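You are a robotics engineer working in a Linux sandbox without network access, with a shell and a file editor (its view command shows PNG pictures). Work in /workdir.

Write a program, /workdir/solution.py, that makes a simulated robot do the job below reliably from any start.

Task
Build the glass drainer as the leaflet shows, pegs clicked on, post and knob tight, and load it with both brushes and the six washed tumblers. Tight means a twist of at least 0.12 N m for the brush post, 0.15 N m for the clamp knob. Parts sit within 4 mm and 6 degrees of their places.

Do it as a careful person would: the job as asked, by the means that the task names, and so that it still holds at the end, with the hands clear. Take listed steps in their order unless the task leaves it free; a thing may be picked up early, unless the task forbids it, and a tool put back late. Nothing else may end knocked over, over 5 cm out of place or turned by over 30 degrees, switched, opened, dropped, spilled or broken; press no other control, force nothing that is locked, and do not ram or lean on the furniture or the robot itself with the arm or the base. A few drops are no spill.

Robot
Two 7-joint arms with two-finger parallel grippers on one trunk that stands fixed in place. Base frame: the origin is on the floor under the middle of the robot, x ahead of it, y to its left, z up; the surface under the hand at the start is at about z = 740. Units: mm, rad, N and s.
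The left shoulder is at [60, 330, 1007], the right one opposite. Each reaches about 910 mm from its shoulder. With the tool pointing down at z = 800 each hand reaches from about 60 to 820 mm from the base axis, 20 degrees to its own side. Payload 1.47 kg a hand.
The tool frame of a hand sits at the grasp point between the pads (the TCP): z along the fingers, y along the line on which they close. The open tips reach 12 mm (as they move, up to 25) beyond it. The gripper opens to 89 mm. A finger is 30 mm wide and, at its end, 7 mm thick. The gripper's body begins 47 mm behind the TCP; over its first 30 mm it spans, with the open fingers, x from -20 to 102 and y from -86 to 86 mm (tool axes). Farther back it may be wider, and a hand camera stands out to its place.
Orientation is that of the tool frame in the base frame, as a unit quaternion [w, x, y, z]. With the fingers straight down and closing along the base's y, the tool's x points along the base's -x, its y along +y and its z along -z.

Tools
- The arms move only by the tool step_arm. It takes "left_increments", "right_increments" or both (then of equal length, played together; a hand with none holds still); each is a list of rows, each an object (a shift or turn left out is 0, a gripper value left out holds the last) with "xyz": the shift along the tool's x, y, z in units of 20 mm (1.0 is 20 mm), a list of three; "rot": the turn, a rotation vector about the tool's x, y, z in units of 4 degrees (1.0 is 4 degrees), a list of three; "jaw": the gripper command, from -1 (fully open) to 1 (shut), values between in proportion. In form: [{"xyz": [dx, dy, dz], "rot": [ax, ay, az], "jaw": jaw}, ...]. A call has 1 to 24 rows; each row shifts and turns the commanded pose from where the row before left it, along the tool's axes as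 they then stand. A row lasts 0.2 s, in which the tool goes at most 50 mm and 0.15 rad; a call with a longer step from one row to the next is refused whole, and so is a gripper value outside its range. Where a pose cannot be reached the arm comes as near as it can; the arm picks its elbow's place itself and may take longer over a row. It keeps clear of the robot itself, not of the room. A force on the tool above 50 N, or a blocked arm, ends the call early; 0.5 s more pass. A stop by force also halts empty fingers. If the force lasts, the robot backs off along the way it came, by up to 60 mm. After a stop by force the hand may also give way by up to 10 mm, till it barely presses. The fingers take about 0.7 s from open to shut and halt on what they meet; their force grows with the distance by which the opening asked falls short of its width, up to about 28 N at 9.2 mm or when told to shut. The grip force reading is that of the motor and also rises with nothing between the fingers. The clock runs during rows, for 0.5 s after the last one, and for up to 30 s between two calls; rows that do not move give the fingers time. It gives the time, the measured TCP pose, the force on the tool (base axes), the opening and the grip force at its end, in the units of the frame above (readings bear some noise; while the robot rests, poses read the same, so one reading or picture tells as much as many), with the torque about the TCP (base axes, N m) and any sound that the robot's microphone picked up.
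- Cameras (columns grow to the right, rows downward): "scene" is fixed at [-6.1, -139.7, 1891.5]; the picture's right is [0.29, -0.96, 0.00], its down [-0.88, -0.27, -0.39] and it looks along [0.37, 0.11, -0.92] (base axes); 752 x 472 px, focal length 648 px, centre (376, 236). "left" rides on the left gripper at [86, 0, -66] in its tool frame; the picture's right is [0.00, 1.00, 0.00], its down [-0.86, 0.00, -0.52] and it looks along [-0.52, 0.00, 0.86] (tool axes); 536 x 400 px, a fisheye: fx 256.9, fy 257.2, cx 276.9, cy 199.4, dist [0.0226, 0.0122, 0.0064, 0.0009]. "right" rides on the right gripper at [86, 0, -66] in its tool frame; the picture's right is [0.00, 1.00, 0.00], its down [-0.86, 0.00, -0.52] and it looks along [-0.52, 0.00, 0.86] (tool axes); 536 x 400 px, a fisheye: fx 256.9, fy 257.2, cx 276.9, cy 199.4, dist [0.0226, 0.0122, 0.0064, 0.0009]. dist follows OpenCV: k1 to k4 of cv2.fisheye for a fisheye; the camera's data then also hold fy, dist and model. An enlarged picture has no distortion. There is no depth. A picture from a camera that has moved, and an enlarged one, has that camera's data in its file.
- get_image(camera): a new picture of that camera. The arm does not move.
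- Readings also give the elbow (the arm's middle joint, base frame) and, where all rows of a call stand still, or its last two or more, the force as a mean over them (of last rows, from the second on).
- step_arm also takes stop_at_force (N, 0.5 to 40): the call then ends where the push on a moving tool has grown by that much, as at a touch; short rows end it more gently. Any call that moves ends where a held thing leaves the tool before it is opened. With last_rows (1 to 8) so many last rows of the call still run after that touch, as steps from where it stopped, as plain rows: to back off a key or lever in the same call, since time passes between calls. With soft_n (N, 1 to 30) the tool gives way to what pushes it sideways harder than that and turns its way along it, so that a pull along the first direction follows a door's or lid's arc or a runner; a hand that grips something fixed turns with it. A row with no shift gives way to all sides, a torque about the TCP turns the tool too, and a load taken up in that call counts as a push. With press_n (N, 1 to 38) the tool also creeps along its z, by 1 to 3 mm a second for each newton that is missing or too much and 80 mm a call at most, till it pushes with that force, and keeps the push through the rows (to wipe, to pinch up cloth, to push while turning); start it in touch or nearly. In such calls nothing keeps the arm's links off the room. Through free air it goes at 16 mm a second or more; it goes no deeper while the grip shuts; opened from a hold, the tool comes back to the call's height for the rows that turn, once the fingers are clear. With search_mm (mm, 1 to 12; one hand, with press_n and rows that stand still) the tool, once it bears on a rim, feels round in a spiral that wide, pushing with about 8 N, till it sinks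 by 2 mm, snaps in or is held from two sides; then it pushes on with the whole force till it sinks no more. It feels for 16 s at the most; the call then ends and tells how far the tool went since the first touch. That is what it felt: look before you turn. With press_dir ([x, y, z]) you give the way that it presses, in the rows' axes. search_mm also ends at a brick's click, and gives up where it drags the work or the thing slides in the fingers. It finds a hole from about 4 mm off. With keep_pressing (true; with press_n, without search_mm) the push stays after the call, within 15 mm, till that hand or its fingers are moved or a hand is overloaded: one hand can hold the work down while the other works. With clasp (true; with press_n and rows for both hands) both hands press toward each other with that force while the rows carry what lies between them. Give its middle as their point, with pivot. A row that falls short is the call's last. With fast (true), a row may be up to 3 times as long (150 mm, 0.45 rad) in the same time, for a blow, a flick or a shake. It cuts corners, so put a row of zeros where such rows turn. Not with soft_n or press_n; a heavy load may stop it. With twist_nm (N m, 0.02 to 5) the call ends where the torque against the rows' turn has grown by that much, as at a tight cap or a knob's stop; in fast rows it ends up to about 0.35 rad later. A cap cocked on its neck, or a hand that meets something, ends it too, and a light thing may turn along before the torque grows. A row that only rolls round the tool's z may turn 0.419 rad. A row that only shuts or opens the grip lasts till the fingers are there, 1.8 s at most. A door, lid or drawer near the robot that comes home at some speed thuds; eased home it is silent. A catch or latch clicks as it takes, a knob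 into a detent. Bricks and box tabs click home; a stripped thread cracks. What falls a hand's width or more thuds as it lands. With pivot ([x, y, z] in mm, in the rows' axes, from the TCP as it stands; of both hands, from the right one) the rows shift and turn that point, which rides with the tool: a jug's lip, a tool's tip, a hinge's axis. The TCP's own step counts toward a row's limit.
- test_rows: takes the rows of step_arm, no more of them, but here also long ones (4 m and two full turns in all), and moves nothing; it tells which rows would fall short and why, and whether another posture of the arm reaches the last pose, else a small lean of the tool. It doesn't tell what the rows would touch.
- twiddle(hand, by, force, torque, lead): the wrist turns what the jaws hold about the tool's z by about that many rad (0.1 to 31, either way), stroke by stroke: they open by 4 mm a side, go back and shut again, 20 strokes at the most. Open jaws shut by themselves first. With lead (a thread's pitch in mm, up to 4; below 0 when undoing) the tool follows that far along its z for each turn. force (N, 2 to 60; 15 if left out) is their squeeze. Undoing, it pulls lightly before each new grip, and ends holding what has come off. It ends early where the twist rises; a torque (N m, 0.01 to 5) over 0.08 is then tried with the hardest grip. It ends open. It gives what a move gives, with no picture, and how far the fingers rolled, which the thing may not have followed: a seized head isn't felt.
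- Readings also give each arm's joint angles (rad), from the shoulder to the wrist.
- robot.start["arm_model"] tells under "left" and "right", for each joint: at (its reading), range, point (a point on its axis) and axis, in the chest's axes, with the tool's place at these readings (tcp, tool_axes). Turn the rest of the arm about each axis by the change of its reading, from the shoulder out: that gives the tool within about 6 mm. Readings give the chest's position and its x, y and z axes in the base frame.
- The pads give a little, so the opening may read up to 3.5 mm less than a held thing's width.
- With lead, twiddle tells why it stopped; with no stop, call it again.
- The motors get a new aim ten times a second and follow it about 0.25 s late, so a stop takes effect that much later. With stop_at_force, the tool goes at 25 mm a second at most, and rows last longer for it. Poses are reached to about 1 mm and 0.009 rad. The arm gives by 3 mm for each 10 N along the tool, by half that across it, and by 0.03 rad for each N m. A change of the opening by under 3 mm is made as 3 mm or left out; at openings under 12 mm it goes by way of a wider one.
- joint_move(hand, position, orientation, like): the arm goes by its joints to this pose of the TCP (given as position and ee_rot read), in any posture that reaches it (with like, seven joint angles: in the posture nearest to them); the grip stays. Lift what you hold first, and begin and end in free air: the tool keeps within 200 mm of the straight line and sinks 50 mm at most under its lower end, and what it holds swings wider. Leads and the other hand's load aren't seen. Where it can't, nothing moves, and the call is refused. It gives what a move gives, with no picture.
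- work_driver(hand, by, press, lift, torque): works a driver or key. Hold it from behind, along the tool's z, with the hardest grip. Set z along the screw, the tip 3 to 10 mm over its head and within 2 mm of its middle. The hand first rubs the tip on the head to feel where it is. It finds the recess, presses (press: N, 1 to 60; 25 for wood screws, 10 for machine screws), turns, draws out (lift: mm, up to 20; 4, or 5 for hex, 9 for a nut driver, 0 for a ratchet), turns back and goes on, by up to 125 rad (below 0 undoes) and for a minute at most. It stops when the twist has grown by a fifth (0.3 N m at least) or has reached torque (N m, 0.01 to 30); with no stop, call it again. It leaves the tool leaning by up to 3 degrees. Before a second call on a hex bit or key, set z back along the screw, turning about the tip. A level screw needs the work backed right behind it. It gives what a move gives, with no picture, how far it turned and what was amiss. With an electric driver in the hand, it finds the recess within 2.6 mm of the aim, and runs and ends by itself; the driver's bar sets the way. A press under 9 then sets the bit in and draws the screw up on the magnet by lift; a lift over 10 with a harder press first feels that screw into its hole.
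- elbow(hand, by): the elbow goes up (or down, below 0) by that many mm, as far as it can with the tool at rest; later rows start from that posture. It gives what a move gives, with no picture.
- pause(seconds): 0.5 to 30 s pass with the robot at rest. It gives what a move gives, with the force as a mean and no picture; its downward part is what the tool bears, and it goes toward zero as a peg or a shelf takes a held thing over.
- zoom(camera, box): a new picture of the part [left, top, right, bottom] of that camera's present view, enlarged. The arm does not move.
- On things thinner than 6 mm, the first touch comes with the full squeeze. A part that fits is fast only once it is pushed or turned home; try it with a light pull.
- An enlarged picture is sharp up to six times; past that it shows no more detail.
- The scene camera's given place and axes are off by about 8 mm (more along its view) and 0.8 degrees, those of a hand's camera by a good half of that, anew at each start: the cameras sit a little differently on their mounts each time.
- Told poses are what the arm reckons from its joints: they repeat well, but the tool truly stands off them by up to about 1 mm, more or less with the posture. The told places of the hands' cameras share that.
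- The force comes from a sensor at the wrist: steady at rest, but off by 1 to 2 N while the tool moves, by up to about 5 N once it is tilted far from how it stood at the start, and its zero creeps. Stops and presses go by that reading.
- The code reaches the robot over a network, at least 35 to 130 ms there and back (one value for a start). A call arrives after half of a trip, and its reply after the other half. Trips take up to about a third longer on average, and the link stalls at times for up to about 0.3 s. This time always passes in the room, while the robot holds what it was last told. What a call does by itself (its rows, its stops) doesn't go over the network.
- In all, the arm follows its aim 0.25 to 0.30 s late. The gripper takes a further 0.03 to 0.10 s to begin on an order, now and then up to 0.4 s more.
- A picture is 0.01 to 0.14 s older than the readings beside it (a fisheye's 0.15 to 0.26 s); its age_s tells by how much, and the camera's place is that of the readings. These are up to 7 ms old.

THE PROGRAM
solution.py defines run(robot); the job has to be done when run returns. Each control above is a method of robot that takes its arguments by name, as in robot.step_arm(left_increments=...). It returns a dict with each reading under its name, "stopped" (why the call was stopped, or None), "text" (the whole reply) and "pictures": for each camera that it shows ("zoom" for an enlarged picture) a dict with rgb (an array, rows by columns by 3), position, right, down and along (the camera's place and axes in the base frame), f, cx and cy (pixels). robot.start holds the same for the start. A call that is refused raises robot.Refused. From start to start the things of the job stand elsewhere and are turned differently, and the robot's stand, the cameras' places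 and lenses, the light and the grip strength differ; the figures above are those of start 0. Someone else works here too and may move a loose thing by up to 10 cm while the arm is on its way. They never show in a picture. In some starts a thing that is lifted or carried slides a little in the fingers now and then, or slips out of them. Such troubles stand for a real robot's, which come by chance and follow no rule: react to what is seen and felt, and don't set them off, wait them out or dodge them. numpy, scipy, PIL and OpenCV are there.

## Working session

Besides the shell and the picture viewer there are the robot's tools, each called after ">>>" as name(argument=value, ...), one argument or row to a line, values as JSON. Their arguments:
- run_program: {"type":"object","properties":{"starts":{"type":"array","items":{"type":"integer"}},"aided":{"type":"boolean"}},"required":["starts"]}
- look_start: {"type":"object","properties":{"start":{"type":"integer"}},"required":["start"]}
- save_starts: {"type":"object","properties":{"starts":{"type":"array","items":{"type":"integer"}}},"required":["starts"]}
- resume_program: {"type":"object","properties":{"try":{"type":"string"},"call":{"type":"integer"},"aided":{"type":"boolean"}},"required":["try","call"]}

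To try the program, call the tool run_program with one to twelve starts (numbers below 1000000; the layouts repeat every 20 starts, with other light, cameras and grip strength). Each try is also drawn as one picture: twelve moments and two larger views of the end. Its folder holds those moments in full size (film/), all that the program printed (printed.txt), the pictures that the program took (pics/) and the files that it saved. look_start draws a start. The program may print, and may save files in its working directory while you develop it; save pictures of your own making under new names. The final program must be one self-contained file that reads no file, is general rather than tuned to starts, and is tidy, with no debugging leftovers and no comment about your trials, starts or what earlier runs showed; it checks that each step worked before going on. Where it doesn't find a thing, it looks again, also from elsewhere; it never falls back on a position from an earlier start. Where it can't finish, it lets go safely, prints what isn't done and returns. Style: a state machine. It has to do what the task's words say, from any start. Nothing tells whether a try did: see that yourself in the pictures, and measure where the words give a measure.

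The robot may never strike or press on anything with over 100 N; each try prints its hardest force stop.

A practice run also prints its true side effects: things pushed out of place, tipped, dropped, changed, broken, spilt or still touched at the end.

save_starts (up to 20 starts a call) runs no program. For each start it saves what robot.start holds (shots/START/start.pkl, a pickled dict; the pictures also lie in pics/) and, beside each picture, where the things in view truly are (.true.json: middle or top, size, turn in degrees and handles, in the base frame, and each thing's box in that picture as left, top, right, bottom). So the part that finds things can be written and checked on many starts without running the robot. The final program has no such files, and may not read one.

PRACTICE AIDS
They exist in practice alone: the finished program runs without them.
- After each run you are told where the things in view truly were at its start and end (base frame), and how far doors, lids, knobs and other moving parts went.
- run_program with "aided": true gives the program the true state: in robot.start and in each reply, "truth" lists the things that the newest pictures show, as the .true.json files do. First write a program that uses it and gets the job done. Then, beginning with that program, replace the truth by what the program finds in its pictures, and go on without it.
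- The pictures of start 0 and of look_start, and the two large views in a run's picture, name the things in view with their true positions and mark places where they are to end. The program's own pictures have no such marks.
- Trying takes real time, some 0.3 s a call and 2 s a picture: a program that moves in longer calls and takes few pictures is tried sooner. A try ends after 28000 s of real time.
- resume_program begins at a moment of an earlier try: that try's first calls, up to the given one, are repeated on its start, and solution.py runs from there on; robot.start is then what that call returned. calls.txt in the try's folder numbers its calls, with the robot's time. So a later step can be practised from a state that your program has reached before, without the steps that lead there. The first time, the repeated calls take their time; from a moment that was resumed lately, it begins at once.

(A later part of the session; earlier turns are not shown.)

```bash
cd /workdir; cat src/h_hand.py
```

```text
# --------------------------------------------------------------------------- hands

IN_GRIP = (6, 6, 0.5, 0.7, 0.7, 6)
THREAD_LEAD = 1.25


@lru_cache(maxsize=None)
def hand_points(opening):
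    """Points over the hand and the margin that each is given; the finger ends are known best."""
    boxes = hand_boxes(opening)
    parts = [box_points(box, 10 if box[2, 1] > 0 else 15) for box in boxes]
    return np.vstack(parts), np.concatenate([np.full(len(part), 0.0 if box[2, 1] > 0 else 4.0)
                                             for part, box in zip(parts, boxes)])


class Hand(Arm):
    """An arm with its camera and its load: a Thing whose pose is in the tool frame."""

    def __init__(self, link, name):
        super().__init__(link, name)
        data = link.robot.start["pictures"][name]
        self.eye = Eye(data, self.pose)
        self.lens = Picture(data, self.eye, self.pose.p, self.opening)
        self.load, self.load_width = None, 0.0
        self.home = Pose([330, 500 * self.side, 1060], downward(30 * DEG * self.side))

    def snap(self, box=None):
        self.link.settle()
        if box is None:
            data = self.link.call("get_image", camera=self.name)["pictures"][self.name]
        else:
            data = self.link.call("zoom", camera=self.name, box=[int(edge) for edge in box])["pictures"]["zoom"]
        picture = Picture(data, self.eye, self.pose.p, self.opening)
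        self.aim = picture.tool
        return picture

    def close_up(self, points):
        """An enlarged picture of these points, which are given in the tool frame."""
        pixels = self.lens.project(self.eye.mount.inverse()(points))
        half = min(np.ptp(pixels, axis=0).max() / 2 + 25, 150)
        middle = np.clip((pixels.min(0) + pixels.max(0)) / 2, half, self.lens.size - half)
        return self.snap(np.r_[middle - half, middle + half])

    @property
    def holds(self):
        return self.load is not None and abs(self.opening - self.load_width) < 4

    @property
    def carried(self):
        return Thing(self.load.kind, self.aim @ self.load.pose)

    def look_at_load(self):
        """Measures how the load lies between the fingers now; it may have slid or swung."""
        picture, kind = self.close_up(self.load.skin), self.load.kind
        pads = picture.tool @ Pose((tip_reach(self.opening) - 10) * Z, np.array([X, Z, -Y]).T)
        for error in (3, 9, 18):
            pose, support = fit_pose(kind, picture.tool @ self.load.pose, [picture], error, IN_GRIP, pads)
            if support > 0.55:
                self.load.pose = picture.tool.inverse() @ pose
                return True
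        return False

    def spin(self, angle):
        """Runs a part along its thread by that angle, or till it gets stiff; returns how far."""
        limit = {"torque": 0.06} if angle > 0 else {}
        reply = self.link.call("twiddle", hand=self.name, by=angle, lead=np.sign(angle) * THREAD_LEAD, force=20, **limit)
        self.aim = self.pose
        return float(reply["fingers rolled"])

    def wrench(self, torque):
        """Grips and turns on in small steps; returns the twist that was reached, which may fall short of the torque."""
        self.link.settle()
        zero, twist, turned = self.reading("moment")[2], 0.0, 0.0
        self.grip(0)
        while twist < torque and turned < 50:
            step = 3.0 if twist < 0.115 else 1.3
            self.play([self.aim @ Pose(R=turn(step * DEG * Z))], still=2)
            twist, turned = self.reading("moment")[2] - zero, turned + step
        return twist


# --------------------------------------------------------------------------- planning

NEVER = np.inf
HOVER, TRAVEL_GAP, ROOMY = 25.0, 18.0, 22.0
SPREAD, LET_GO = 22.0, 14.0
MOST_LEAN = 63 * DEG
EASY = 100


def lean_of(pose):
    return np.arccos(np.clip(-pose.axis[2], -1, 1))


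def awkwardness(hand, points):
    """How far (mm) the points lie outside the ring round the shoulder in which the arm works freely, or across the body."""
    ring = np.abs(np.linalg.norm((points - hand.shoulder)[..., :2], axis=-1) - 465) - 115
    return np.maximum(ring, 0) + 0.7 * np.maximum(-hand.side * points[..., 1], 0)


def raises(kind, grip):
    """Whether a part can be stood on the table from this grip."""
    return abs(grip.pitch) - kind.lean < MOST_LEAN


def cheapest(options):
    return min(options, key=lambda option: option[0], default=(NEVER, None))


class Take:
    """A way for one hand to take one thing."""

    def __init__(self, hand, thing, grip, pose):
        self.hand, self.thing, self.grip = hand, thing, grip
        self.held = pose.inverse() @ thing.pose
        self.opening = grip.width + SPREAD

    @property
    def pose(self):
        return self.thing.pose @ self.held.inverse()


class Goal:
    """Where the tool lets go of its load: in a slot or, with none, on the table."""

    def __init__(self, pose, held, slot=None):
        self.part, self.slot = pose @ held, slot
        self.approach = HOVER + (slot.depth if slot else 0)

    def pose(self, held):
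        return self.part @ held.inverse()


def rise_over(thing, pose):
    """How far a hand at this pose has to rise to have its finger tips over the thing."""
    return thing.skin[:, 2].max() + HOVER - pose(25 * Z)[2] + 15 * np.sin(lean_of(pose))


class Planner:
    """Chooses hands, grips, places and paths that are in reach and keep clear of everything."""

    def __init__(self, scene, hands):
        self.scene, self.hands, self.spoilt = scene, hands, []
        self.things, self.bounds, self.robot = [], None, {}

    def refresh(self):
        self.things = self.scene.things
        self.bounds = np.array([thing.bounds for thing in self.things]).reshape(-1, 2, 3)
        for hand, other in zip(self.hands, self.hands[::-1]):
            centres, radii = other.chain.spheres(other.posture(other.home)[0])
            bases = [level(arm.shoulder, z) for arm in (hand, other) for z in (780, 860, 940)]
            self.robot[hand] = (np.vstack([centres, other.home(-70 * Z), bases]),
                                np.r_[radii + 20, 130, np.full(3, 75), np.full(3, 100)])

    def gaps(self, hand, points, margins):
        """The room between some spheres and the table, the robot and each thing."""
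        lows, highs = (np.ascontiguousarray(points.T) + sign * (margins + ROOMY) for sign in (-1, 1))
        low, high = lows.min(1), highs.max(1)
        centres, radii = self.robot[hand]
        near = np.linalg.norm(np.clip(centres, low, high) - centres, axis=1) < radii
        gaps = np.full(2 + len(self.things), ROOMY)
        gaps[-1] = low[2] + ROOMY - self.scene.table
        gaps[-2] = (cdist(centres[near], points) - radii[near, None] - margins).min(initial=ROOMY)
        for i in np.flatnonzero(np.all((self.bounds[:, 0] < high) & (self.bounds[:, 1] > low), axis=1)):
            near = np.all((self.bounds[i, 0, :, None] < highs) & (self.bounds[i, 1, :, None] > lows), axis=0)
            if near.any():
                gaps[i] = (self.things[i].distance(points[near]) - margins[near]).min()
        return gaps

    def arm_gaps(self, hand, joints):
        centres, radii = hand.chain.spheres(joints)
        return self.gaps(hand, centres[4:], radii[4:])

    def rate(self, hand, pose, opening, rise):
        """The cost of having the hand at this pose and of going straight up from it."""
        if norm(pose(-200 * Z) - hand.shoulder) > 790:
            return NEVER
        points, margins = hand_points(round(opening))
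        gaps = self.gaps(hand, pose(points), margins)
        if gaps.min() < 1.2:
            return NEVER
        joints, slack = hand.posture(pose)
        if slack > 0.1:
            slack = min(slack, hand.chain.follow(joints, [pose.shifted(rise * Z)])[1])
        if slack < 0.1:
            return NEVER
        gaps = np.min([gaps, self.arm_gaps(hand, joints), self.gaps(hand, pose(points) + rise / 2 * Z, margins)], axis=0)
        if gaps.min() < 1.2:
            return NEVER
        spoilt = sum(who is hand and norm(bad.p - pose.p) < 80 and norm(turn_vector(bad.R.T @ pose.R)) < 0.5
                     for who, bad in self.spoilt)
        return ((np.maximum(ROOMY - gaps, 0) ** 2).sum() / 12 + 80 * max(0.55 - slack, 0) + 2 * abs(joints[6])
                + 4 * abs(joints[4]) + 0.4 * lean_of(pose) / DEG + 0.1 * awkwardness(hand, pose.p) + 60 * spoilt)

    def grasp(self, thing, grip, spin):
        """The tool's pose for a grip, drawn back so that the finger tips stay off the ground."""
        pose = thing.pose @ spin @ grip.pose
        if lean_of(pose) > MOST_LEAN or abs(pose.R[2, 1]) > 0.3:
            return None
        lowest = min(pose(hand_points(round(width))[0][hand_points(round(width))[1] == 0])[:, 2].min()
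                     for width in (grip.width, grip.width + SPREAD))
        back = max(0, self.scene.ground(thing.middle) + 2 - lowest) / -pose.axis[2]
        return pose.shifted(-back * pose.axis) if back < grip.bite - 1 else None

    def take(self, hand, thing, grip):
        """The cost and the best way of taking the thing with that hand and grip."""
        poses = [self.grasp(thing, grip, spin) for spin in thing.kind.spins]
        cost, pose = cheapest((self.rate(hand, pose, grip.width + SPREAD, rise_over(thing, pose)), pose)
                              for pose in poses if pose)
        return cost, pose and Take(hand, thing, grip, pose)

    def allows(self, take):
        self.refresh()
        return self.rate(take.hand, take.pose, take.opening, rise_over(take.thing, take.pose)) < NEVER

    def takes(self, thing, grips):
        takes = [self.take(hand, thing, grip) for hand in self.hands for grip in grips]
        return sorted([option for option in takes if option[0] < NEVER], key=lambda option: option[0])

    def into_slot(self, hand, held, width, slot):
        """The cost and goal of fitting a part that is held like this."""
        poses = [self.scene.seat(slot) @ spin @ held.inverse() for spin in slot.kind.spins]
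        cost, pose = cheapest((self.rate(hand, pose, width + LET_GO, slot.depth + HOVER), pose)
                              for pose in poses if lean_of(pose) < slot.kind.tilt + 2.5 * DEG)
        return cost, pose and Goal(pose, held, slot)

    def finish_costs(self, slot):
        """What it costs each hand to fit a part that it finds standing."""
        plain = [grip for grip in slot.kind.grips if 0 <= grip.pitch <= min(slot.kind.tilt, 31 * DEG)]
        return {hand: min(self.into_slot(hand, grip.pose.inverse(), grip.width, slot)[0] for grip in plain)
                for hand in self.hands}

    def free_spots(self, thing, room, onward):
        """Places on the table with that much room, best first; onward gives each hand's cost of going on from one."""
        cells = Chart([], self.scene.table, TABLE_LOW, TABLE_HIGH, 35).cells.reshape(-1, 3)
        cells = cells[self.scene.open_ground(cells) & (self.scene.inset(cells) > room + 30)]
        free = np.min([other.distance(cells + z * Z) for other in self.things if other is not thing for z in (10, 30)], axis=0)
        costs = np.min([cost + 0.4 * awkwardness(hand, cells) for hand, cost in onward.items()], axis=0)
        costs += 0.02 * np.linalg.norm(cells - thing.pose.p, axis=1) + 0.4 * np.maximum(room + 55 - free, 0)
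        return [(costs[i], cells[i]) for i in np.argsort(costs) if free[i] > room + 20 and costs[i] < NEVER]

    def onto_table(self, hand, thing, held, width, finish, standing):
        """The cost and goal of setting a part down, standing or lying, where it is better to be had."""
        kind, pitch = thing.kind, np.arctan2(held.axis[0], -held.axis[2])
        tip = np.clip(pitch, -kind.lean, kind.lean) if standing else np.sign(pitch) * np.arccos(kind.rests[-1].axis[2])
        if abs(pitch - tip) > MOST_LEAN or not standing and kind.rests[-1].axis[2] > 0.9:
            return NEVER, None
        skin = held(kind.shape.skin) @ downward(0, pitch - tip).T
        middle = (skin.min(0) + skin.max(0)) / 2
        offset, room = -level(middle, skin[:, 2].min()), np.hypot(*(skin - middle).T[:2]).max()
        onward = {other: cost + 12 * (other is not hand) for other, cost in finish.items()} if standing else {hand: 0}
        options = []
        for cost, spot in self.free_spots(thing, room, onward)[:90]:
            if len(options) == 3:
                break
            poses = [Pose(spot + turn(side * Z) @ offset, downward(side, pitch - tip)) for side in np.arange(0, 360, 20) * DEG]
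            rated = [(self.rate(hand, pose, width + SPREAD, 2 * HOVER), pose) for pose in poses]
            if not standing:
                rated = [(here + self.raising_cost(hand, self.scene.settled(kind, pose @ held)), pose)
                         for here, pose in rated if here < NEVER]
            here, pose = cheapest(rated)
            if here < NEVER:
                options.append((cost + here, Goal(pose, held)))
        return cheapest(options)

    def raising_cost(self, hand, thing):
        return min(self.take(hand, thing, grip)[0] for grip in thing.kind.grips if raises(thing.kind, grip))

    def direct(self, thing, slot):
        """The cheapest take that leads straight into the slot; pitched grips are tried as far as they may be cheaper."""
        best = NEVER, None, None
        for grip in thing.kind.grips:
            if abs(grip.pitch) <= thing.kind.tilt and best[0] > 15 + abs(grip.pitch) / DEG:
                for cost, take in self.takes(thing, [grip]):
                    more, goal = self.into_slot(take.hand, take.held, grip.width, slot)
                    best = cheapest([best, (cost + more, take, goal)])
        return best

    def staged(self, thing, finish, standing):
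        """The cheapest take that leads to a better place on the table."""
        options = []
        grips = [grip for grip in thing.kind.grips if raises(thing.kind, grip) or not standing]
        for cost, take in self.takes(thing, grips):
            if len(options) < 2:
                more, goal = self.onto_table(take.hand, thing, take.held, take.grip.width, finish, standing)
                options += [(cost + more, take, goal)] if goal else []
        return cheapest(options)

    def plan(self, slot):
        """The take and the goal that bring a part into the slot, or else nearer to it."""
        self.refresh()
        things = [thing for thing in self.scene.loose if thing.kind is slot.kind]
        things.sort(key=lambda thing: min(awkwardness(hand, thing.pose.p) + 0.1 * norm(thing.pose.p - hand.shoulder)
                                          for hand in self.hands) - 1000 * thing.upright)
        best = NEVER, None
        for thing in things:
            best = cheapest([best, self.direct(thing, slot)])
            if best[0] < EASY:
                return best[1:]
        finish = self.finish_costs(slot)
        for standing in (True, False):
            for thing in things if standing or best[0] == NEVER else ():
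                cost, *option = self.staged(thing, finish, standing)
                best = cheapest([best, (cost + 30, *option)])
                if best[0] < 2 * EASY:
                    return best[1:]
        if best[0] == NEVER:
            raise Setback(f"no {slot.kind.name} is to be had")
        return best[1:]

    def new_goal(self, hand, slot, fit):
        """Where to go with the load as it is held now; fit tells whether it may go into the slot."""
        self.refresh()
        held, width = hand.load.pose, hand.load_width
        goal = self.into_slot(hand, held, width, slot)[1] if fit else None
        for standing in (True, False):
            goal = goal or self.onto_table(hand, hand.carried, held, width, self.finish_costs(slot), standing)[1]
        if not goal:
            raise Setback(f"there is no place for the {slot.kind.name}")
        return goal

    def viewpoint(self, hand, target, distance, side, pitch=0.0):
        """A pose that looks at the target, swung toward the shoulder as far as the reach needs."""
        self.refresh()
        R = downward(side, pitch)
        away = -R @ (hand.eye.told.R @ [0, -0.14, 0.99] * distance + hand.eye.told.p)
        for angle in range(0, 50, 10):
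            swung = turn(angle * DEG * unit(cross(Z, hand.shoulder - target)))
            pose = Pose(target + swung @ away, swung @ R)
            if self.rate(hand, pose, FULL_OPENING, 0) < 45:
                return pose
        return None

    def path(self, hand, goal, opening):
        """The lowest way to the goal that keeps the hand, its load and the arm clear: up, across and down."""
        self.refresh()
        points, margins = hand_points(round(opening))
        if hand.load:
            points, margins = np.vstack([points, hand.load.skin]), np.r_[margins, np.zeros(len(hand.load.skin))]
        between = (hand.aim.p + goal.p) / 2
        inner = Pose(level(hand.shoulder + 430 * unit(flat(between - hand.shoulder)), 0), downward(bearing(goal.R[:, 1]) + np.pi / 2))
        for rise in (40, 65, 90, 115, 140, 165, 195, 230, 285):
            for stops in ((hand.aim, goal), (hand.aim, inner, goal)):
                stops = [pose.shifted(max(0, self.scene.table + rise - pose(points)[:, 2].min()) * Z) for pose in stops]
                poses = self.tour(hand, stops, goal, points, margins)
                if poses:
                    return poses
        raise Setback(f"there is no way for the {hand.name} hand")

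    def tour(self, hand, stops, goal, points, margins):
        """The poses through the stops, or None; only the climb to the first and the descent from the last may be tight."""
        poses, joints, across = [], hand.joints, []
        for leg, (start, end) in enumerate(zip([hand.aim] + stops, stops + [goal])):
            if norm(end.p - start.p) > 0.1 or norm(end.R - start.R) > 1e-3:
                route, track, slack = hand.route(start, joints, end, step=36 if hand.load else ROW_MM)
                if slack < min(0.05, hand.chain.slack(hand.joints) - 0.02):
                    return None
                across += zip([start] + route, route, track) if 0 < leg < len(stops) else []
                poses, joints = poses + route + [end], track[-1]
        for before, after, joints in across:
            gaps = [self.gaps(hand, cloud, margins) for cloud in (before(points), (before(points) + after(points)) / 2)]
            if min(np.min(gaps), self.arm_gaps(hand, joints).min() + 6) < TRAVEL_GAP:
                return None
        return poses or [goal]
```

```bash
cd /workdir; cat src/j_job.py; cat dev/fake.py; cat dev/tail.py
```

```text
# --------------------------------------------------------------------------- the job

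SURVEY_VIEWS = ((350, 290, 1080, 0, 3), (480, 220, 1080, 0, 35), (700, 380, 1070, 20, 32), (430, 500, 1060, 80, 20))
TRAY_VIEWS = ((80, 0), (-80, 10))
WIDE_BOX = (120, 20, 434, 334)
TORQUES = {POST: 0.25, KNOB: 0.22}
TABLE_HEIGHT = 740.0
MOST_SETBACKS, MOST_TAKES = 9, 70


class Job:
    """A state machine: each state is a method that returns the next state, or raises Setback."""

    def __init__(self, robot):
        self.link = Link(robot)
        self.hands = [Hand(self.link, name) for name in ("left", "right")]
        self.scene = Scene(TABLE_HEIGHT)
        self.planner = Planner(self.scene, self.hands)
        self.hand, self.slot, self.take, self.goal = self.hands[0], None, None, None
        self.setbacks = self.takes = self.surveys = self.misses = self.inspections = 0

    def run(self):
        state = self.survey
        while state:
            try:
                state = state()
            except Setback as setback:
                print(f"setback in {state.__name__}: {setback}")
                self.setbacks += 1
                state = None if state == self.finish else self.recover if self.setbacks < 2 * MOST_SETBACKS else self.finish
        missing = [f"{count} x {kind.name}" for kind, count in self.scene.wanted.items()]
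        missing += [f"{slot.kind.name} (not seen in its place)" for slot in self.scene.slots if slot.doubted]
        print("not done: " + ", ".join(missing) if missing else "done")

    # ---- moves that several states use

    def travel(self, hand, goal, opening=None):
        try:
            hand.go(self.planner.path(hand, goal, max(opening or 0, hand.opening)), opening)
        except Setback:
            if not hand.load or hand.holds:
                self.planner.spoilt.append((hand, goal))
            raise

    def park(self, hand):
        if norm(hand.aim.p - hand.home.p) > 5:
            self.travel(hand, hand.home)
        if np.abs(hand.joints - hand.posture(hand.home)[0]).max() > 0.4:
            hand.unwind(hand.home)

    def views(self, hand, target, distance):
        """Pictures of the target, from one side after another."""
        side = bearing(hand.aim.R[:, 0])
        for more in (0, 100, -100, 180):
            pose = self.planner.viewpoint(hand, target, distance, side + more * DEG, 10 * DEG)
            if pose:
                self.travel(hand, pose, FULL_OPENING)
                yield hand.snap()

    def look_round(self):
        """Pictures of the whole table by both hands, from somewhat other places each time."""
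        pictures, aside = [], 30 * np.sin(2.0 * self.surveys)
        self.surveys += 1
        for hand in self.hands:
            self.park(hand)
        for x, y, z, side, pitch in SURVEY_VIEWS:
            paths = {hand: line(hand.aim, Pose([x, hand.side * (y + aside), z], downward(hand.side * side * DEG, pitch * DEG)))
                     for hand in self.hands}
            play_together(self.link, paths, dict.fromkeys(self.hands, FULL_OPENING))
            pictures += [hand.snap() for hand in self.hands]
        play_together(self.link, {hand: line(hand.aim, hand.home) for hand in self.hands})
        return pictures

    def calibrate(self, pictures):
        """Finds how the cameras sit and where the tray is; returns the close pictures of it."""
        for hand in self.hands:
            hand.eye.learn_table([picture for picture in pictures if picture.eye is hand.eye][1])
        rough, close, trays = self.scene.spot_tray(pictures), [], []
        for hand in self.hands:
            own = []
            for side, pitch in TRAY_VIEWS:
                self.travel(hand, self.planner.viewpoint(hand, rough.p, 400, hand.side * side * DEG, pitch * DEG) or hand.aim)
                own.append(hand.snap(WIDE_BOX))
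            self.park(hand)
            tray, support = calibrate(own, rough)
            if support < 0.7:
                raise Setback(f"the {hand.name} camera does not make out the tray and the fingers")
            close, trays = close + own, trays + [tray]
        self.scene.adopt_tray(Pose((trays[0].p + trays[1].p) / 2, trays[0].R), close)
        return close

    def sight_of(self, slot, picture, error=4):
        """Where the picture shows the slot's part, how far that is from its place (mm) and how clearly."""
        seat = self.scene.seat(slot)
        pose, support = fit_pose(slot.kind, seat, [picture], error)
        ends = np.outer([-1, 1], 54 * X * (slot.kind is PLATE))
        return pose, np.linalg.norm(pose(ends) - seat(ends), axis=1).max(), support

    def sees_in_place(self, slot, picture):
        _, offset, support = self.sight_of(slot, picture)
        return support > 0.35 and offset < 3

    def drainer_views(self, target, distance=300):
        return (picture for picture in self.views(self.hand, target, distance) if self.scene.track_tray([picture]))

    def let_go(self, opening, thing):
        hand = self.hand
        hand.grip(opening)
        hand.load = None
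        hand.move(hand.aim.shifted(rise_over(thing, hand.aim) * Z), step=25)

    def put_away(self):
        """Lowers what is still held until it bears, and opens the fingers."""
        hand = self.hand
        if hand.holds:
            hand.feel_down(hand.carried.skin[:, 2].min() - self.scene.table + 3)
        if hand.load:
            hand.grip(hand.load_width + LET_GO)
            hand.load = None

    # ---- states

    def survey(self):
        pictures = self.look_round()
        if self.scene.tray:
            self.scene.refind_tray(pictures)
        else:
            pictures += self.calibrate(pictures)
        self.scene.take_stock(pictures)
        if len(self.scene.loose) < self.scene.wanted.total() and self.misses < 1:
            self.misses += 1
            return self.survey
        self.misses = 0
        return self.choose

    def choose(self):
        """Takes up the leaflet's next step, and plans how to get a part there."""
        self.slot = next((slot for slot in self.scene.slots if not slot.filled), None)
        self.takes += 1
        if self.takes > MOST_TAKES or self.setbacks >= MOST_SETBACKS:
            return self.finish
        if not self.slot:
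            return self.inspect
        self.take, self.goal = self.planner.plan(self.slot)
        if self.take.hand is not self.hand or abs(self.hand.joints[2]) > 0.7:
            self.park(self.hand)
        self.hand = self.take.hand
        return self.approach

    def approach(self):
        """Hovers over the part and looks whether it is still there."""
        hand, take, thing = self.hand, self.take, self.take.thing
        self.travel(hand, take.pose.shifted(rise_over(thing, take.pose) * Z), take.opening)
        pose, support = fit_pose(thing.kind, thing.pose, [hand.snap()], 10)
        if support < 0.45:
            return self.relocate
        shift, thing.pose = norm(pose.p - thing.pose.p), pose
        self.scene.note_rails(thing)
        return self.choose if shift > 3 and not self.planner.allows(take) else self.pick

    def pick(self):
        hand, take, thing = self.hand, self.take, self.take.thing
        rise = rise_over(thing, take.pose)
        hand.move(take.pose.shifted((rise - HOVER / 2) * Z))
        touched = hand.feel_down(rise - HOVER / 2, step=5) > 2.5
        if touched or abs(hand.grip(0) - take.grip.width) > 3.5:
            print(f"missed the {thing.kind.name}")
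            self.planner.spoilt.append((hand, take.pose))
            hand.grip(take.opening)
            hand.move(hand.aim.shifted(rise * Z))
            return self.relocate
        self.scene.loose.remove(thing)
        hand.load, hand.load_width = Thing(thing.kind, hand.pose.inverse() @ thing.pose), hand.opening
        return self.carry

    def relocate(self):
        """Looks for a part that is not where it was, in the neighbourhood first."""
        scene, thing = self.scene, self.take.thing
        print(f"looking for the {thing.kind.name} again")
        scene.loose = [other for other in scene.loose if other is not thing]
        for picture in islice(self.views(self.hand, thing.middle, 300), 2):
            found = scene.search([picture], {thing.kind: 1}, scene.loose + scene.fitted + scene.blocks,
                                 thing.pose.p - 160, thing.pose.p + 160, 3)
            if found and found[0].support > 0.45:
                scene.loose += found
                return self.choose
        return self.survey

    def carry(self):
        """Brings the load over its goal and measures there how it lies in the fingers."""
        hand, goal = self.hand, self.goal
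        self.travel(hand, goal.pose(hand.load.pose).shifted(goal.approach * Z))
        before = hand.load.pose
        hand.look_at_load()
        if not hand.holds:
            raise Setback(f"the {hand.load.kind.name} has slipped out")
        if norm(swing(before.axis, hand.load.pose.axis)) > 5 * DEG or norm(hand.load.pose.p - before.p) > 6:
            print(f"the {hand.load.kind.name} has slid in the fingers")
            self.goal = self.planner.new_goal(hand, self.slot, bool(goal.slot))
            return self.carry
        return self.insert if goal.slot else self.set_down

    def set_down(self):
        hand, kind = self.hand, self.hand.load.kind
        hand.move(self.goal.pose(hand.load.pose).shifted(10 * Z))
        if hand.feel_down(12, force=3, step=3) > 9 or not hand.holds:
            raise Setback(f"the {kind.name} did not reach the table")
        thing = self.scene.settled(kind, hand.pose @ hand.load.pose)
        self.let_go(hand.load_width + SPREAD, thing)
        self.scene.loose.append(thing)
        return self.choose

    def insert(self):
        """Lines the load up with its slot as the camera sees it now, and lowers it in; feels round about if it bears."""
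        hand, slot, scene = self.hand, self.slot, self.scene
        picture, before = hand.snap().without([hand.carried]), scene.seat(slot)
        if not scene.track_tray([picture]):
            raise Setback("the tray is not where it was")
        self.goal.part = scene.seat(slot) @ before.inverse() @ self.goal.part
        seated, self.link.snaps = self.goal.pose(hand.load.pose), 0
        ring = [(1.6 + self.setbacks % 2) * heading(angle) for angle in np.array([0, 180, 60, 240, 120, 300]) * DEG]
        for offset, height in [(0 * Z, slot.depth + 14)] + [(spot, slot.depth + 4) for spot in ring]:
            hand.move(seated.shifted(offset + height * Z), step=15)
            hand.feel_down(height + 4)
            hand.press_down(5, 4)
            gap = hand.pose.p[2] - seated.p[2]
            if hand.holds and gap < slot.catch:
                return self.click if slot.kind is PEG else self.tighten if slot.kind in TORQUES else self.release
            if not hand.holds or gap > slot.depth + 3:
                break
            hand.move(hand.aim.shifted(4 * Z))
        raise Setback(f"the {slot.kind.name} did not go in")

    def click(self):
        hand = self.hand
        hand.press_down(30, 8)
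        if not self.link.snaps and not (hand.look_at_load() and hand.carried.pose.p[2] < self.goal.part.p[2] + 2.5):
            raise Setback("the peg did not click")
        self.slot.fast = True
        return self.release

    def tighten(self):
        """Runs the part down its thread with the tool on its axis, and then turns it tight against the measured twist."""
        hand, kind = self.hand, self.slot.kind
        seat = (hand.pose @ hand.load.pose).p
        upright = Pose(seat, downward(bearing(hand.aim.R[:, 0]))).shifted(kind.grips[0].pose.p)
        if norm(flat(upright.p - hand.aim.p)) > 1.2 or upright.p[2] > hand.aim.p[2] + 2 or lean_of(hand.aim) > 1.5 * DEG:
            hand.grip(hand.load_width + 8)
            hand.move(upright, step=10)
        rolled = 0.0
        for _ in range(3):
            stretch = hand.spin(31)
            rolled += stretch
            if stretch < 27 and rolled < 10:
                break
            twist = hand.wrench(TORQUES[kind]) if stretch < 27 else 0
            if twist >= TORQUES[kind]:
                print(f"{kind.name} tightened to {twist:.2f} N m")
                self.slot.fast = True
                return self.release
        hand.spin(-min(rolled + 4, 31))
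        hand.grip(0)
        raise Setback(f"the {kind.name} does not run down its thread")

    def release(self):
        hand, slot = self.hand, self.slot
        self.let_go(hand.load_width + LET_GO, Thing(slot.kind, self.scene.seat(slot)))
        slot.filled = True
        if not slot.fast:
            return self.check
        self.setbacks = 0
        return self.gauge_plate if slot.kind is KNOB else self.choose

    def check(self):
        """Looks whether the part sits in its place; one that is seen beside it is taken again."""
        slot, astray = self.slot, []
        for picture in self.drainer_views(self.scene.seat(slot).p):
            if self.sees_in_place(slot, picture):
                self.setbacks = 0
                return self.choose
            pose, offset, support = self.sight_of(slot, picture, 12)
            astray += [pose] if support > 0.6 and offset > 3 else []
            if len(astray) > 1 and norm(astray[-1].p - astray[-2].p) < 3:
                print(f"the {slot.kind.name} sits beside its place")
                slot.filled, self.setbacks = False, self.setbacks + 1
                self.scene.loose.append(Thing(slot.kind, pose))
                return self.choose
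        slot.doubted = True
        raise Setback(f"the {slot.kind.name} is not seen in its place")

    def gauge_plate(self):
        """Measures how the knob has left the plate."""
        plate, = self.scene.slots_for(PLATE)
        for picture in self.drainer_views(self.scene.seat(plate).p):
            pose, offset, support = self.sight_of(plate, picture, 10)
            if support > 0.55:
                print(f"the plate's holes are {offset:.1f} mm off their places")
                self.scene.note_plate(pose)
                break
        return self.choose

    def inspect(self):
        """A last look at what is only loaded; whatever is not seen is looked for on the table."""
        unseen = self.scene.slots_for(BRUSH, GREEN, CLEAR)
        for picture in self.drainer_views(self.scene.tray.pose.p, 380):
            unseen = [slot for slot in unseen if not self.sees_in_place(slot, picture)]
            if not unseen:
                break
        for slot in self.scene.slots_for(BRUSH, GREEN, CLEAR):
            slot.doubted = slot in unseen
        self.inspections += 1
        return self.survey if unseen and self.inspections < 2 else self.finish

    def recover(self):
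        """With a load still in hand, tries again or sets it down; else has another look at everything."""
        hand = self.hand
        hand.aim = hand.pose
        if hand.holds and self.setbacks < MOST_SETBACKS + 3:
            hand.move(hand.aim.shifted(HOVER * Z), step=15)
            self.goal = self.planner.new_goal(hand, self.slot, self.setbacks % 3 > 0 and self.setbacks < MOST_SETBACKS)
            return self.carry
        self.put_away()
        return self.survey if self.setbacks < MOST_SETBACKS else self.finish

    def finish(self):
        self.put_away()
        for hand in self.hands:
            self.park(hand)


def run(robot):
    Job(robot).run()
from lib import *
import time,types
KINDS={k.name:k for k in (TRAY,LEAFLET,BLOCK,RAIL,PEG,CUP,POST,PLATE,KNOB,BRUSH,GREEN,CLEAR)}
class Kin(FakeRobot):
    def __init__(s,n):
        super().__init__(n); s.r=dict(s.start); l=Link(s); s.A={h:Arm(l,h) for h in('left','right')}; s.aim={h:s.A[h].pose for h in s.A}; s.q={h:s.A[h].joints for h in s.A}; s.rows=0; s.slack=9
    def out(s,text=''):
        for h in s.A:
            x,y,z,w=Rotation.from_matrix(s.aim[h].R).as_quat(); s.r.update({h+'_position':s.aim[h].p,h+'_ee_rot':[w,x,y,z],h+'_joint angles':s.q[h]})
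        return dict(s.r,stopped=None,text=text)
    def step_arm(s,**k):
        for h in s.A:
            for row in k.get(h+'_increments',[]):
                s.aim[h]=s.aim[h]@Pose(np.array(row.get('xyz',[0,0,0]))*20,turn(np.array(row.get('rot',[0,0,0]))*4*DEG)); s.rows+=1
                s.q[h],short=s.A[h].chain.solve(s.q[h],s.aim[h]); s.slack=min(s.slack,s.A[h].chain.slack(s.q[h]))
                if 'jaw' in row: s.r[h+'_width']=(1-row['jaw'])/2*89
        return s.out()
    def joint_move(s,hand,position,orientation,like):
        w,x,y,z=orientation; s.aim[hand]=Pose(position,Rotation.from_quat([x,y,z,w]).as_matrix()); s.q[hand]=np.array(like); return s.out()
def load_scene(sc,n):
    sc.table,sc.border,T=pickle.load(open(f'/workdir/data/g7_{n}.pkl','rb')); T=[Thing(KINDS[k],Pose(p,R)) for k,p,R in T]
    sc.tray,sc.leaflet=T[:2]; sc.blocks=[t for t in T if t.kind is BLOCK]; sc.rails=[t for t in T if t.kind is RAIL]; sc.loose=[t for t in T[2:] if t.kind not in (BLOCK,RAIL)]
def dry(n,verbose=False):
    rb=Kin(n); J=Job(rb); sc=J.scene; t0=time.time()
    for h in J.hands: J.park(h)
    load_scene(sc,n); log=[]; worst=(0,'')
    for i in range(34):
        try:
            rb.slack=9
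            if J.choose()!=J.approach: break
            h,take,goal=J.hand,J.take,J.goal; th=take.thing; gp=goal.pose(take.held)
            tag=f"{th.kind.name[:3]}{h.name[0].upper()}{take.grip.pitch/DEG:.0f}"+('' if goal.slot else '^' if goal.part.axis[2]>0.8 else '_')
            c2=J.planner.rate(h,gp,take.grip.width+LET_GO,25); take.cost=J.planner.rate(h,take.pose,take.opening,25); log.append(tag.replace('R0','R').replace('L0','L'))
            worst=max(worst,(round(take.cost),tag+' take'),(round(c2),tag+' put'))
            if verbose: print(tag,th.pose.p,round(take.cost),'->',gp.p,round(c2),'lean',round(lean_of(take.pose)/DEG),round(lean_of(gp)/DEG),f'{time.time()-t0:.0f}')
            J.travel(h,take.pose.shifted(rise_over(th,take.pose)*Z),take.opening); h.move(take.pose); h.grip(take.grip.width)
            sc.loose.remove(th); h.load,h.load_width=Thing(th.kind,take.held),take.grip.width
            J.travel(h,gp.shifted(goal.approach*Z))
            if goal.slot: h.move(gp); J.release(); pose=J.planner.viewpoint(h,sc.seat(J.slot).p,300,bearing(h.aim.R[:,0]),10*DEG); pose and J.travel(h,pose,89); log[-1]+='' if pose else '?'
            else: J.set_down()
            if rb.slack<0.05: log[-1]+=f'(slack{rb.slack:.2f})'
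        except Setback as e:
            log.append(f'!!{e}!!'); break
    print(n,f't{time.time()-t0:.0f} rows{rb.rows}',' '.join(log),worst,flush=True)
    return J
if __name__=='__main__':
    for n in sys.argv[1:]: dry(int(n),len(sys.argv)==2)


# ======================= development logging =======================
import pickle, time, sys, os, traceback
np.set_printoptions(precision=1, suppress=True, linewidth=200)
LOG=open('log.txt','w'); META={'snaps':[],'fits':[],'states':[]}; DEV={'n':0,'t':0,'state':'','job':None,'T0':time.time()}
def log(*a): LOG.write(' '.join(str(x) for x in a)+'\n'); LOG.flush()
def _extra(r): return ' | '.join(l[:150] for l in r['text'].split('\n') if l and not l.startswith(('stopped in row','time','left_','right_','chest')) and 'joints allow' not in l)
_call=Link.call
def call(self,name,**k):
    r=_call(self,name,**k); DEV['n']+=1; DEV['t']=self.readings['time']
    if name not in('pause','get_image','zoom'):
        h=k.get('hand') or ('left' if 'left_increments' in k else 'right'); o={a:b for a,b in k.items() if not a.endswith('increments') and a not in('hand','press_dir','like','position','orientation')}
        log(f"  #{DEV['n']} t{DEV['t']:.0f} {name if name!='step_arm' else len(k[h+'_increments'])} {h[0].upper()}",o or '',np.array(r[h+'_position']),'w',r[h+'_width'],'F',np.array(r[h+'_ft_force']),('Mz %.2f'%r[h+'_moment'][2]) if DEV['state']=='tighten' else '',(r['stopped'] or '')[:17],_extra(r))
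    return r
Link.call=call
_snap=Hand.snap
def snap(self,box=None):
    p=_snap(self,box); p.id=len(META['snaps']); os.makedirs('snaps',exist_ok=True)
    META['snaps'].append(dict(n=DEV['n'],hand=self.name,tool=(p.tool.p,p.tool.R),opening=p.opening,focal=p.focal,centre=p.centre,bend=p.bend,state=DEV['state']))
    cv2.imwrite(f'snaps/{p.id}.png',p.raw[...,::-1]); return p
Hand.snap=snap
_pinit=Picture.__init__
def pinit(self,data,*a): _pinit(self,data,*a); self.raw=np.asarray(data['rgb'],np.uint8); self.id=-1
Picture.__init__=pinit
_fit_pose=fit_pose
def fit_pose(kind,pose,pictures,error=8.0,freedom=ON_TOP,frame=None,riders=()):
    q,s=_fit_pose(kind,pose,pictures,error,freedom,frame,riders)
    if sys._getframe(1).f_code.co_name not in('candidates_in','<listcomp>','posts_in','find_leaflet'):
        R=pictures[0].tool.R; c=kind.shape.length/2*Z
        log(f'    fit {len(META["fits"])} {kind.name} pic{pictures[0].id} e{error} sup {s:.2f} tool-d',R.T@(q.p-pose.p),'mid',R.T@(q(c)-pose(c)),'rot',R.T@turn_vector(q.R@pose.R.T)/DEG,'at',q.p)
        META['fits'].append(dict(kind=kind.name,pics=[p.id for p in pictures],pose=(pose.p,pose.R),out=(q.p,q.R),sup=s,error=error,freedom=freedom,frame=frame and (frame.p,frame.R),state=DEV['state']))
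    return q,s
def _dump():
    J=DEV['job']; META['eyes']={h.name:(h.eye.told.p,h.eye.told.R,h.eye.mount.p,h.eye.mount.R,h.eye.table) for h in J.hands}
    pickle.dump(META,open('meta.pkl','wb'))
def _scene(J):
    sc=J.scene; P=lambda q:(q.p,q.R)
    return dict(table=sc.table,border=sc.border,things=[(t.kind.name,*P(t.pose)) for t in sc.things if t.kind in(TRAY,LEAFLET,BLOCK,RAIL)]+[(t.kind.name,*P(t.pose)) for t in sc.loose],filled=[s.filled for s in sc.slots],fast=[s.fast for s in sc.slots],places=[P(s.place) for s in sc.slots],
        eyes={h.name:(*P(h.eye.told),*P(h.eye.mount),h.eye.table) for h in J.hands})
def _wrap(name):
    f=getattr(Job,name)
    def g(self):
        DEV['state']=name; DEV['job']=self; h=self.hand
        log(f"== {name} #{DEV['n']} t{DEV['t']:.0f} real{time.time()-DEV['T0']:.0f}",self.slot.kind.name if self.slot else '')
        if name in('choose','survey','finish'): META['states'].append((DEV['n'],name,_scene(self))); _dump()
        try: r=f(self)
        except Setback as e: log('!! setback',e); raise
        if name=='choose' and self.slot: log('   plan',self.hand.name,f'pitch {self.take.grip.pitch/DEG:.0f}',self.take.thing.pose.p,'->',self.goal.part.p,'slot' if self.goal.slot else 'table')
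        if name=='survey': log('   found',' '.join(f'{t.kind.name[:3]}{"" if t.upright else "_"}({t.pose.p[0]:.0f},{t.pose.p[1]:.0f},{t.pose.p[2]:.0f}):{t.score:.2f}/{t.support:.2f}' for t in self.scene.loose+self.scene.blocks))
        return r
    g.__name__=name; setattr(Job,name,g)
for _n in STATES: _wrap(_n)
_print=print
def print(*a):
    log('>>',*a)
    if 'in place' not in str(a[0]): _print(f"#{DEV['n']}",*a)
EXPERIMENT=None; MOST_SETBACKS=4
_press=Arm.press_down
def press_down(self,force,rows):
    z=self.pose.p[2]; _press(self,force,rows); J=DEV['job']; s=J.goal.pose(self.load.pose).p
    log(f'    gap {J.slot.kind.name} {force}N before {z-s[2]:.1f} after {self.pose.p[2]-s[2]:.1f} off',(self.pose.p-s)[:2])
Arm.press_down=press_down
def run(robot):
    if RESUME:
        S0=pickle.load(open(f'/workdir/runs/{RESUME[0]}/start.pkl','rb')); now=dict(robot.start)
        if 'left_position' not in now: now=robot.pause(seconds=0.5)
        robot.start.clear(); robot.start.update(S0)
    pickle.dump(dict(robot.start),open('start.pkl','wb'))
    J=Job(robot); DEV['job']=J
    try:
        if RESUME:
            J.link.readings=now
            for h in J.hands: h.aim=h.pose
            n,_,S=[s for s in pickle.load(open(f'/workdir/runs/{RESUME[0]}/meta.pkl','rb'))['states'] if s[0]<=RESUME[1]][-1]
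            K={k.name:k for k in (TRAY,LEAFLET,BLOCK,RAIL,PEG,CUP,POST,PLATE,KNOB,BRUSH,GREEN,CLEAR)}; sc=J.scene; T=[Thing(K[k],Pose(p,R)) for k,p,R in S['things']]
            sc.table,sc.border=S['table'],S['border']; sc.tray,sc.leaflet=T[:2]; sc.blocks=[t for t in T if t.kind is BLOCK]; sc.rails=[t for t in T if t.kind is RAIL]; sc.loose=[t for t in T[2:] if t.kind not in (BLOCK,RAIL)]
            for s,f in zip(sc.slots,S['filled']): s.filled=f
            for s,f in zip(sc.slots,S.get('fast',[s.filled and s.kind in(PEG,POST,KNOB) for s in sc.slots])): s.fast=f
            for s,q in zip(sc.slots,S.get('places',[])): s.place=Pose(*q)
            for h in J.hands: e=S['eyes'][h.name]; h.eye.told,h.eye.mount,h.eye.table=Pose(*e[:2]),Pose(*e[2:4]),e[4]
            J.hand=max(J.hands,key=lambda h:norm(h.pose.p-h.home.p)); DEV['n']=RESUME[1]
            def survey(): del J.survey; return (EXPERIMENT(J) if EXPERIMENT else J.choose)
            if _=='choose': J.survey=survey
        J.run()
    except Exception: log(traceback.format_exc()); raise
    finally: _dump(); _print('calls',DEV['n'],'sim',round(DEV['t']),'real',round(time.time()-DEV['T0']))
```

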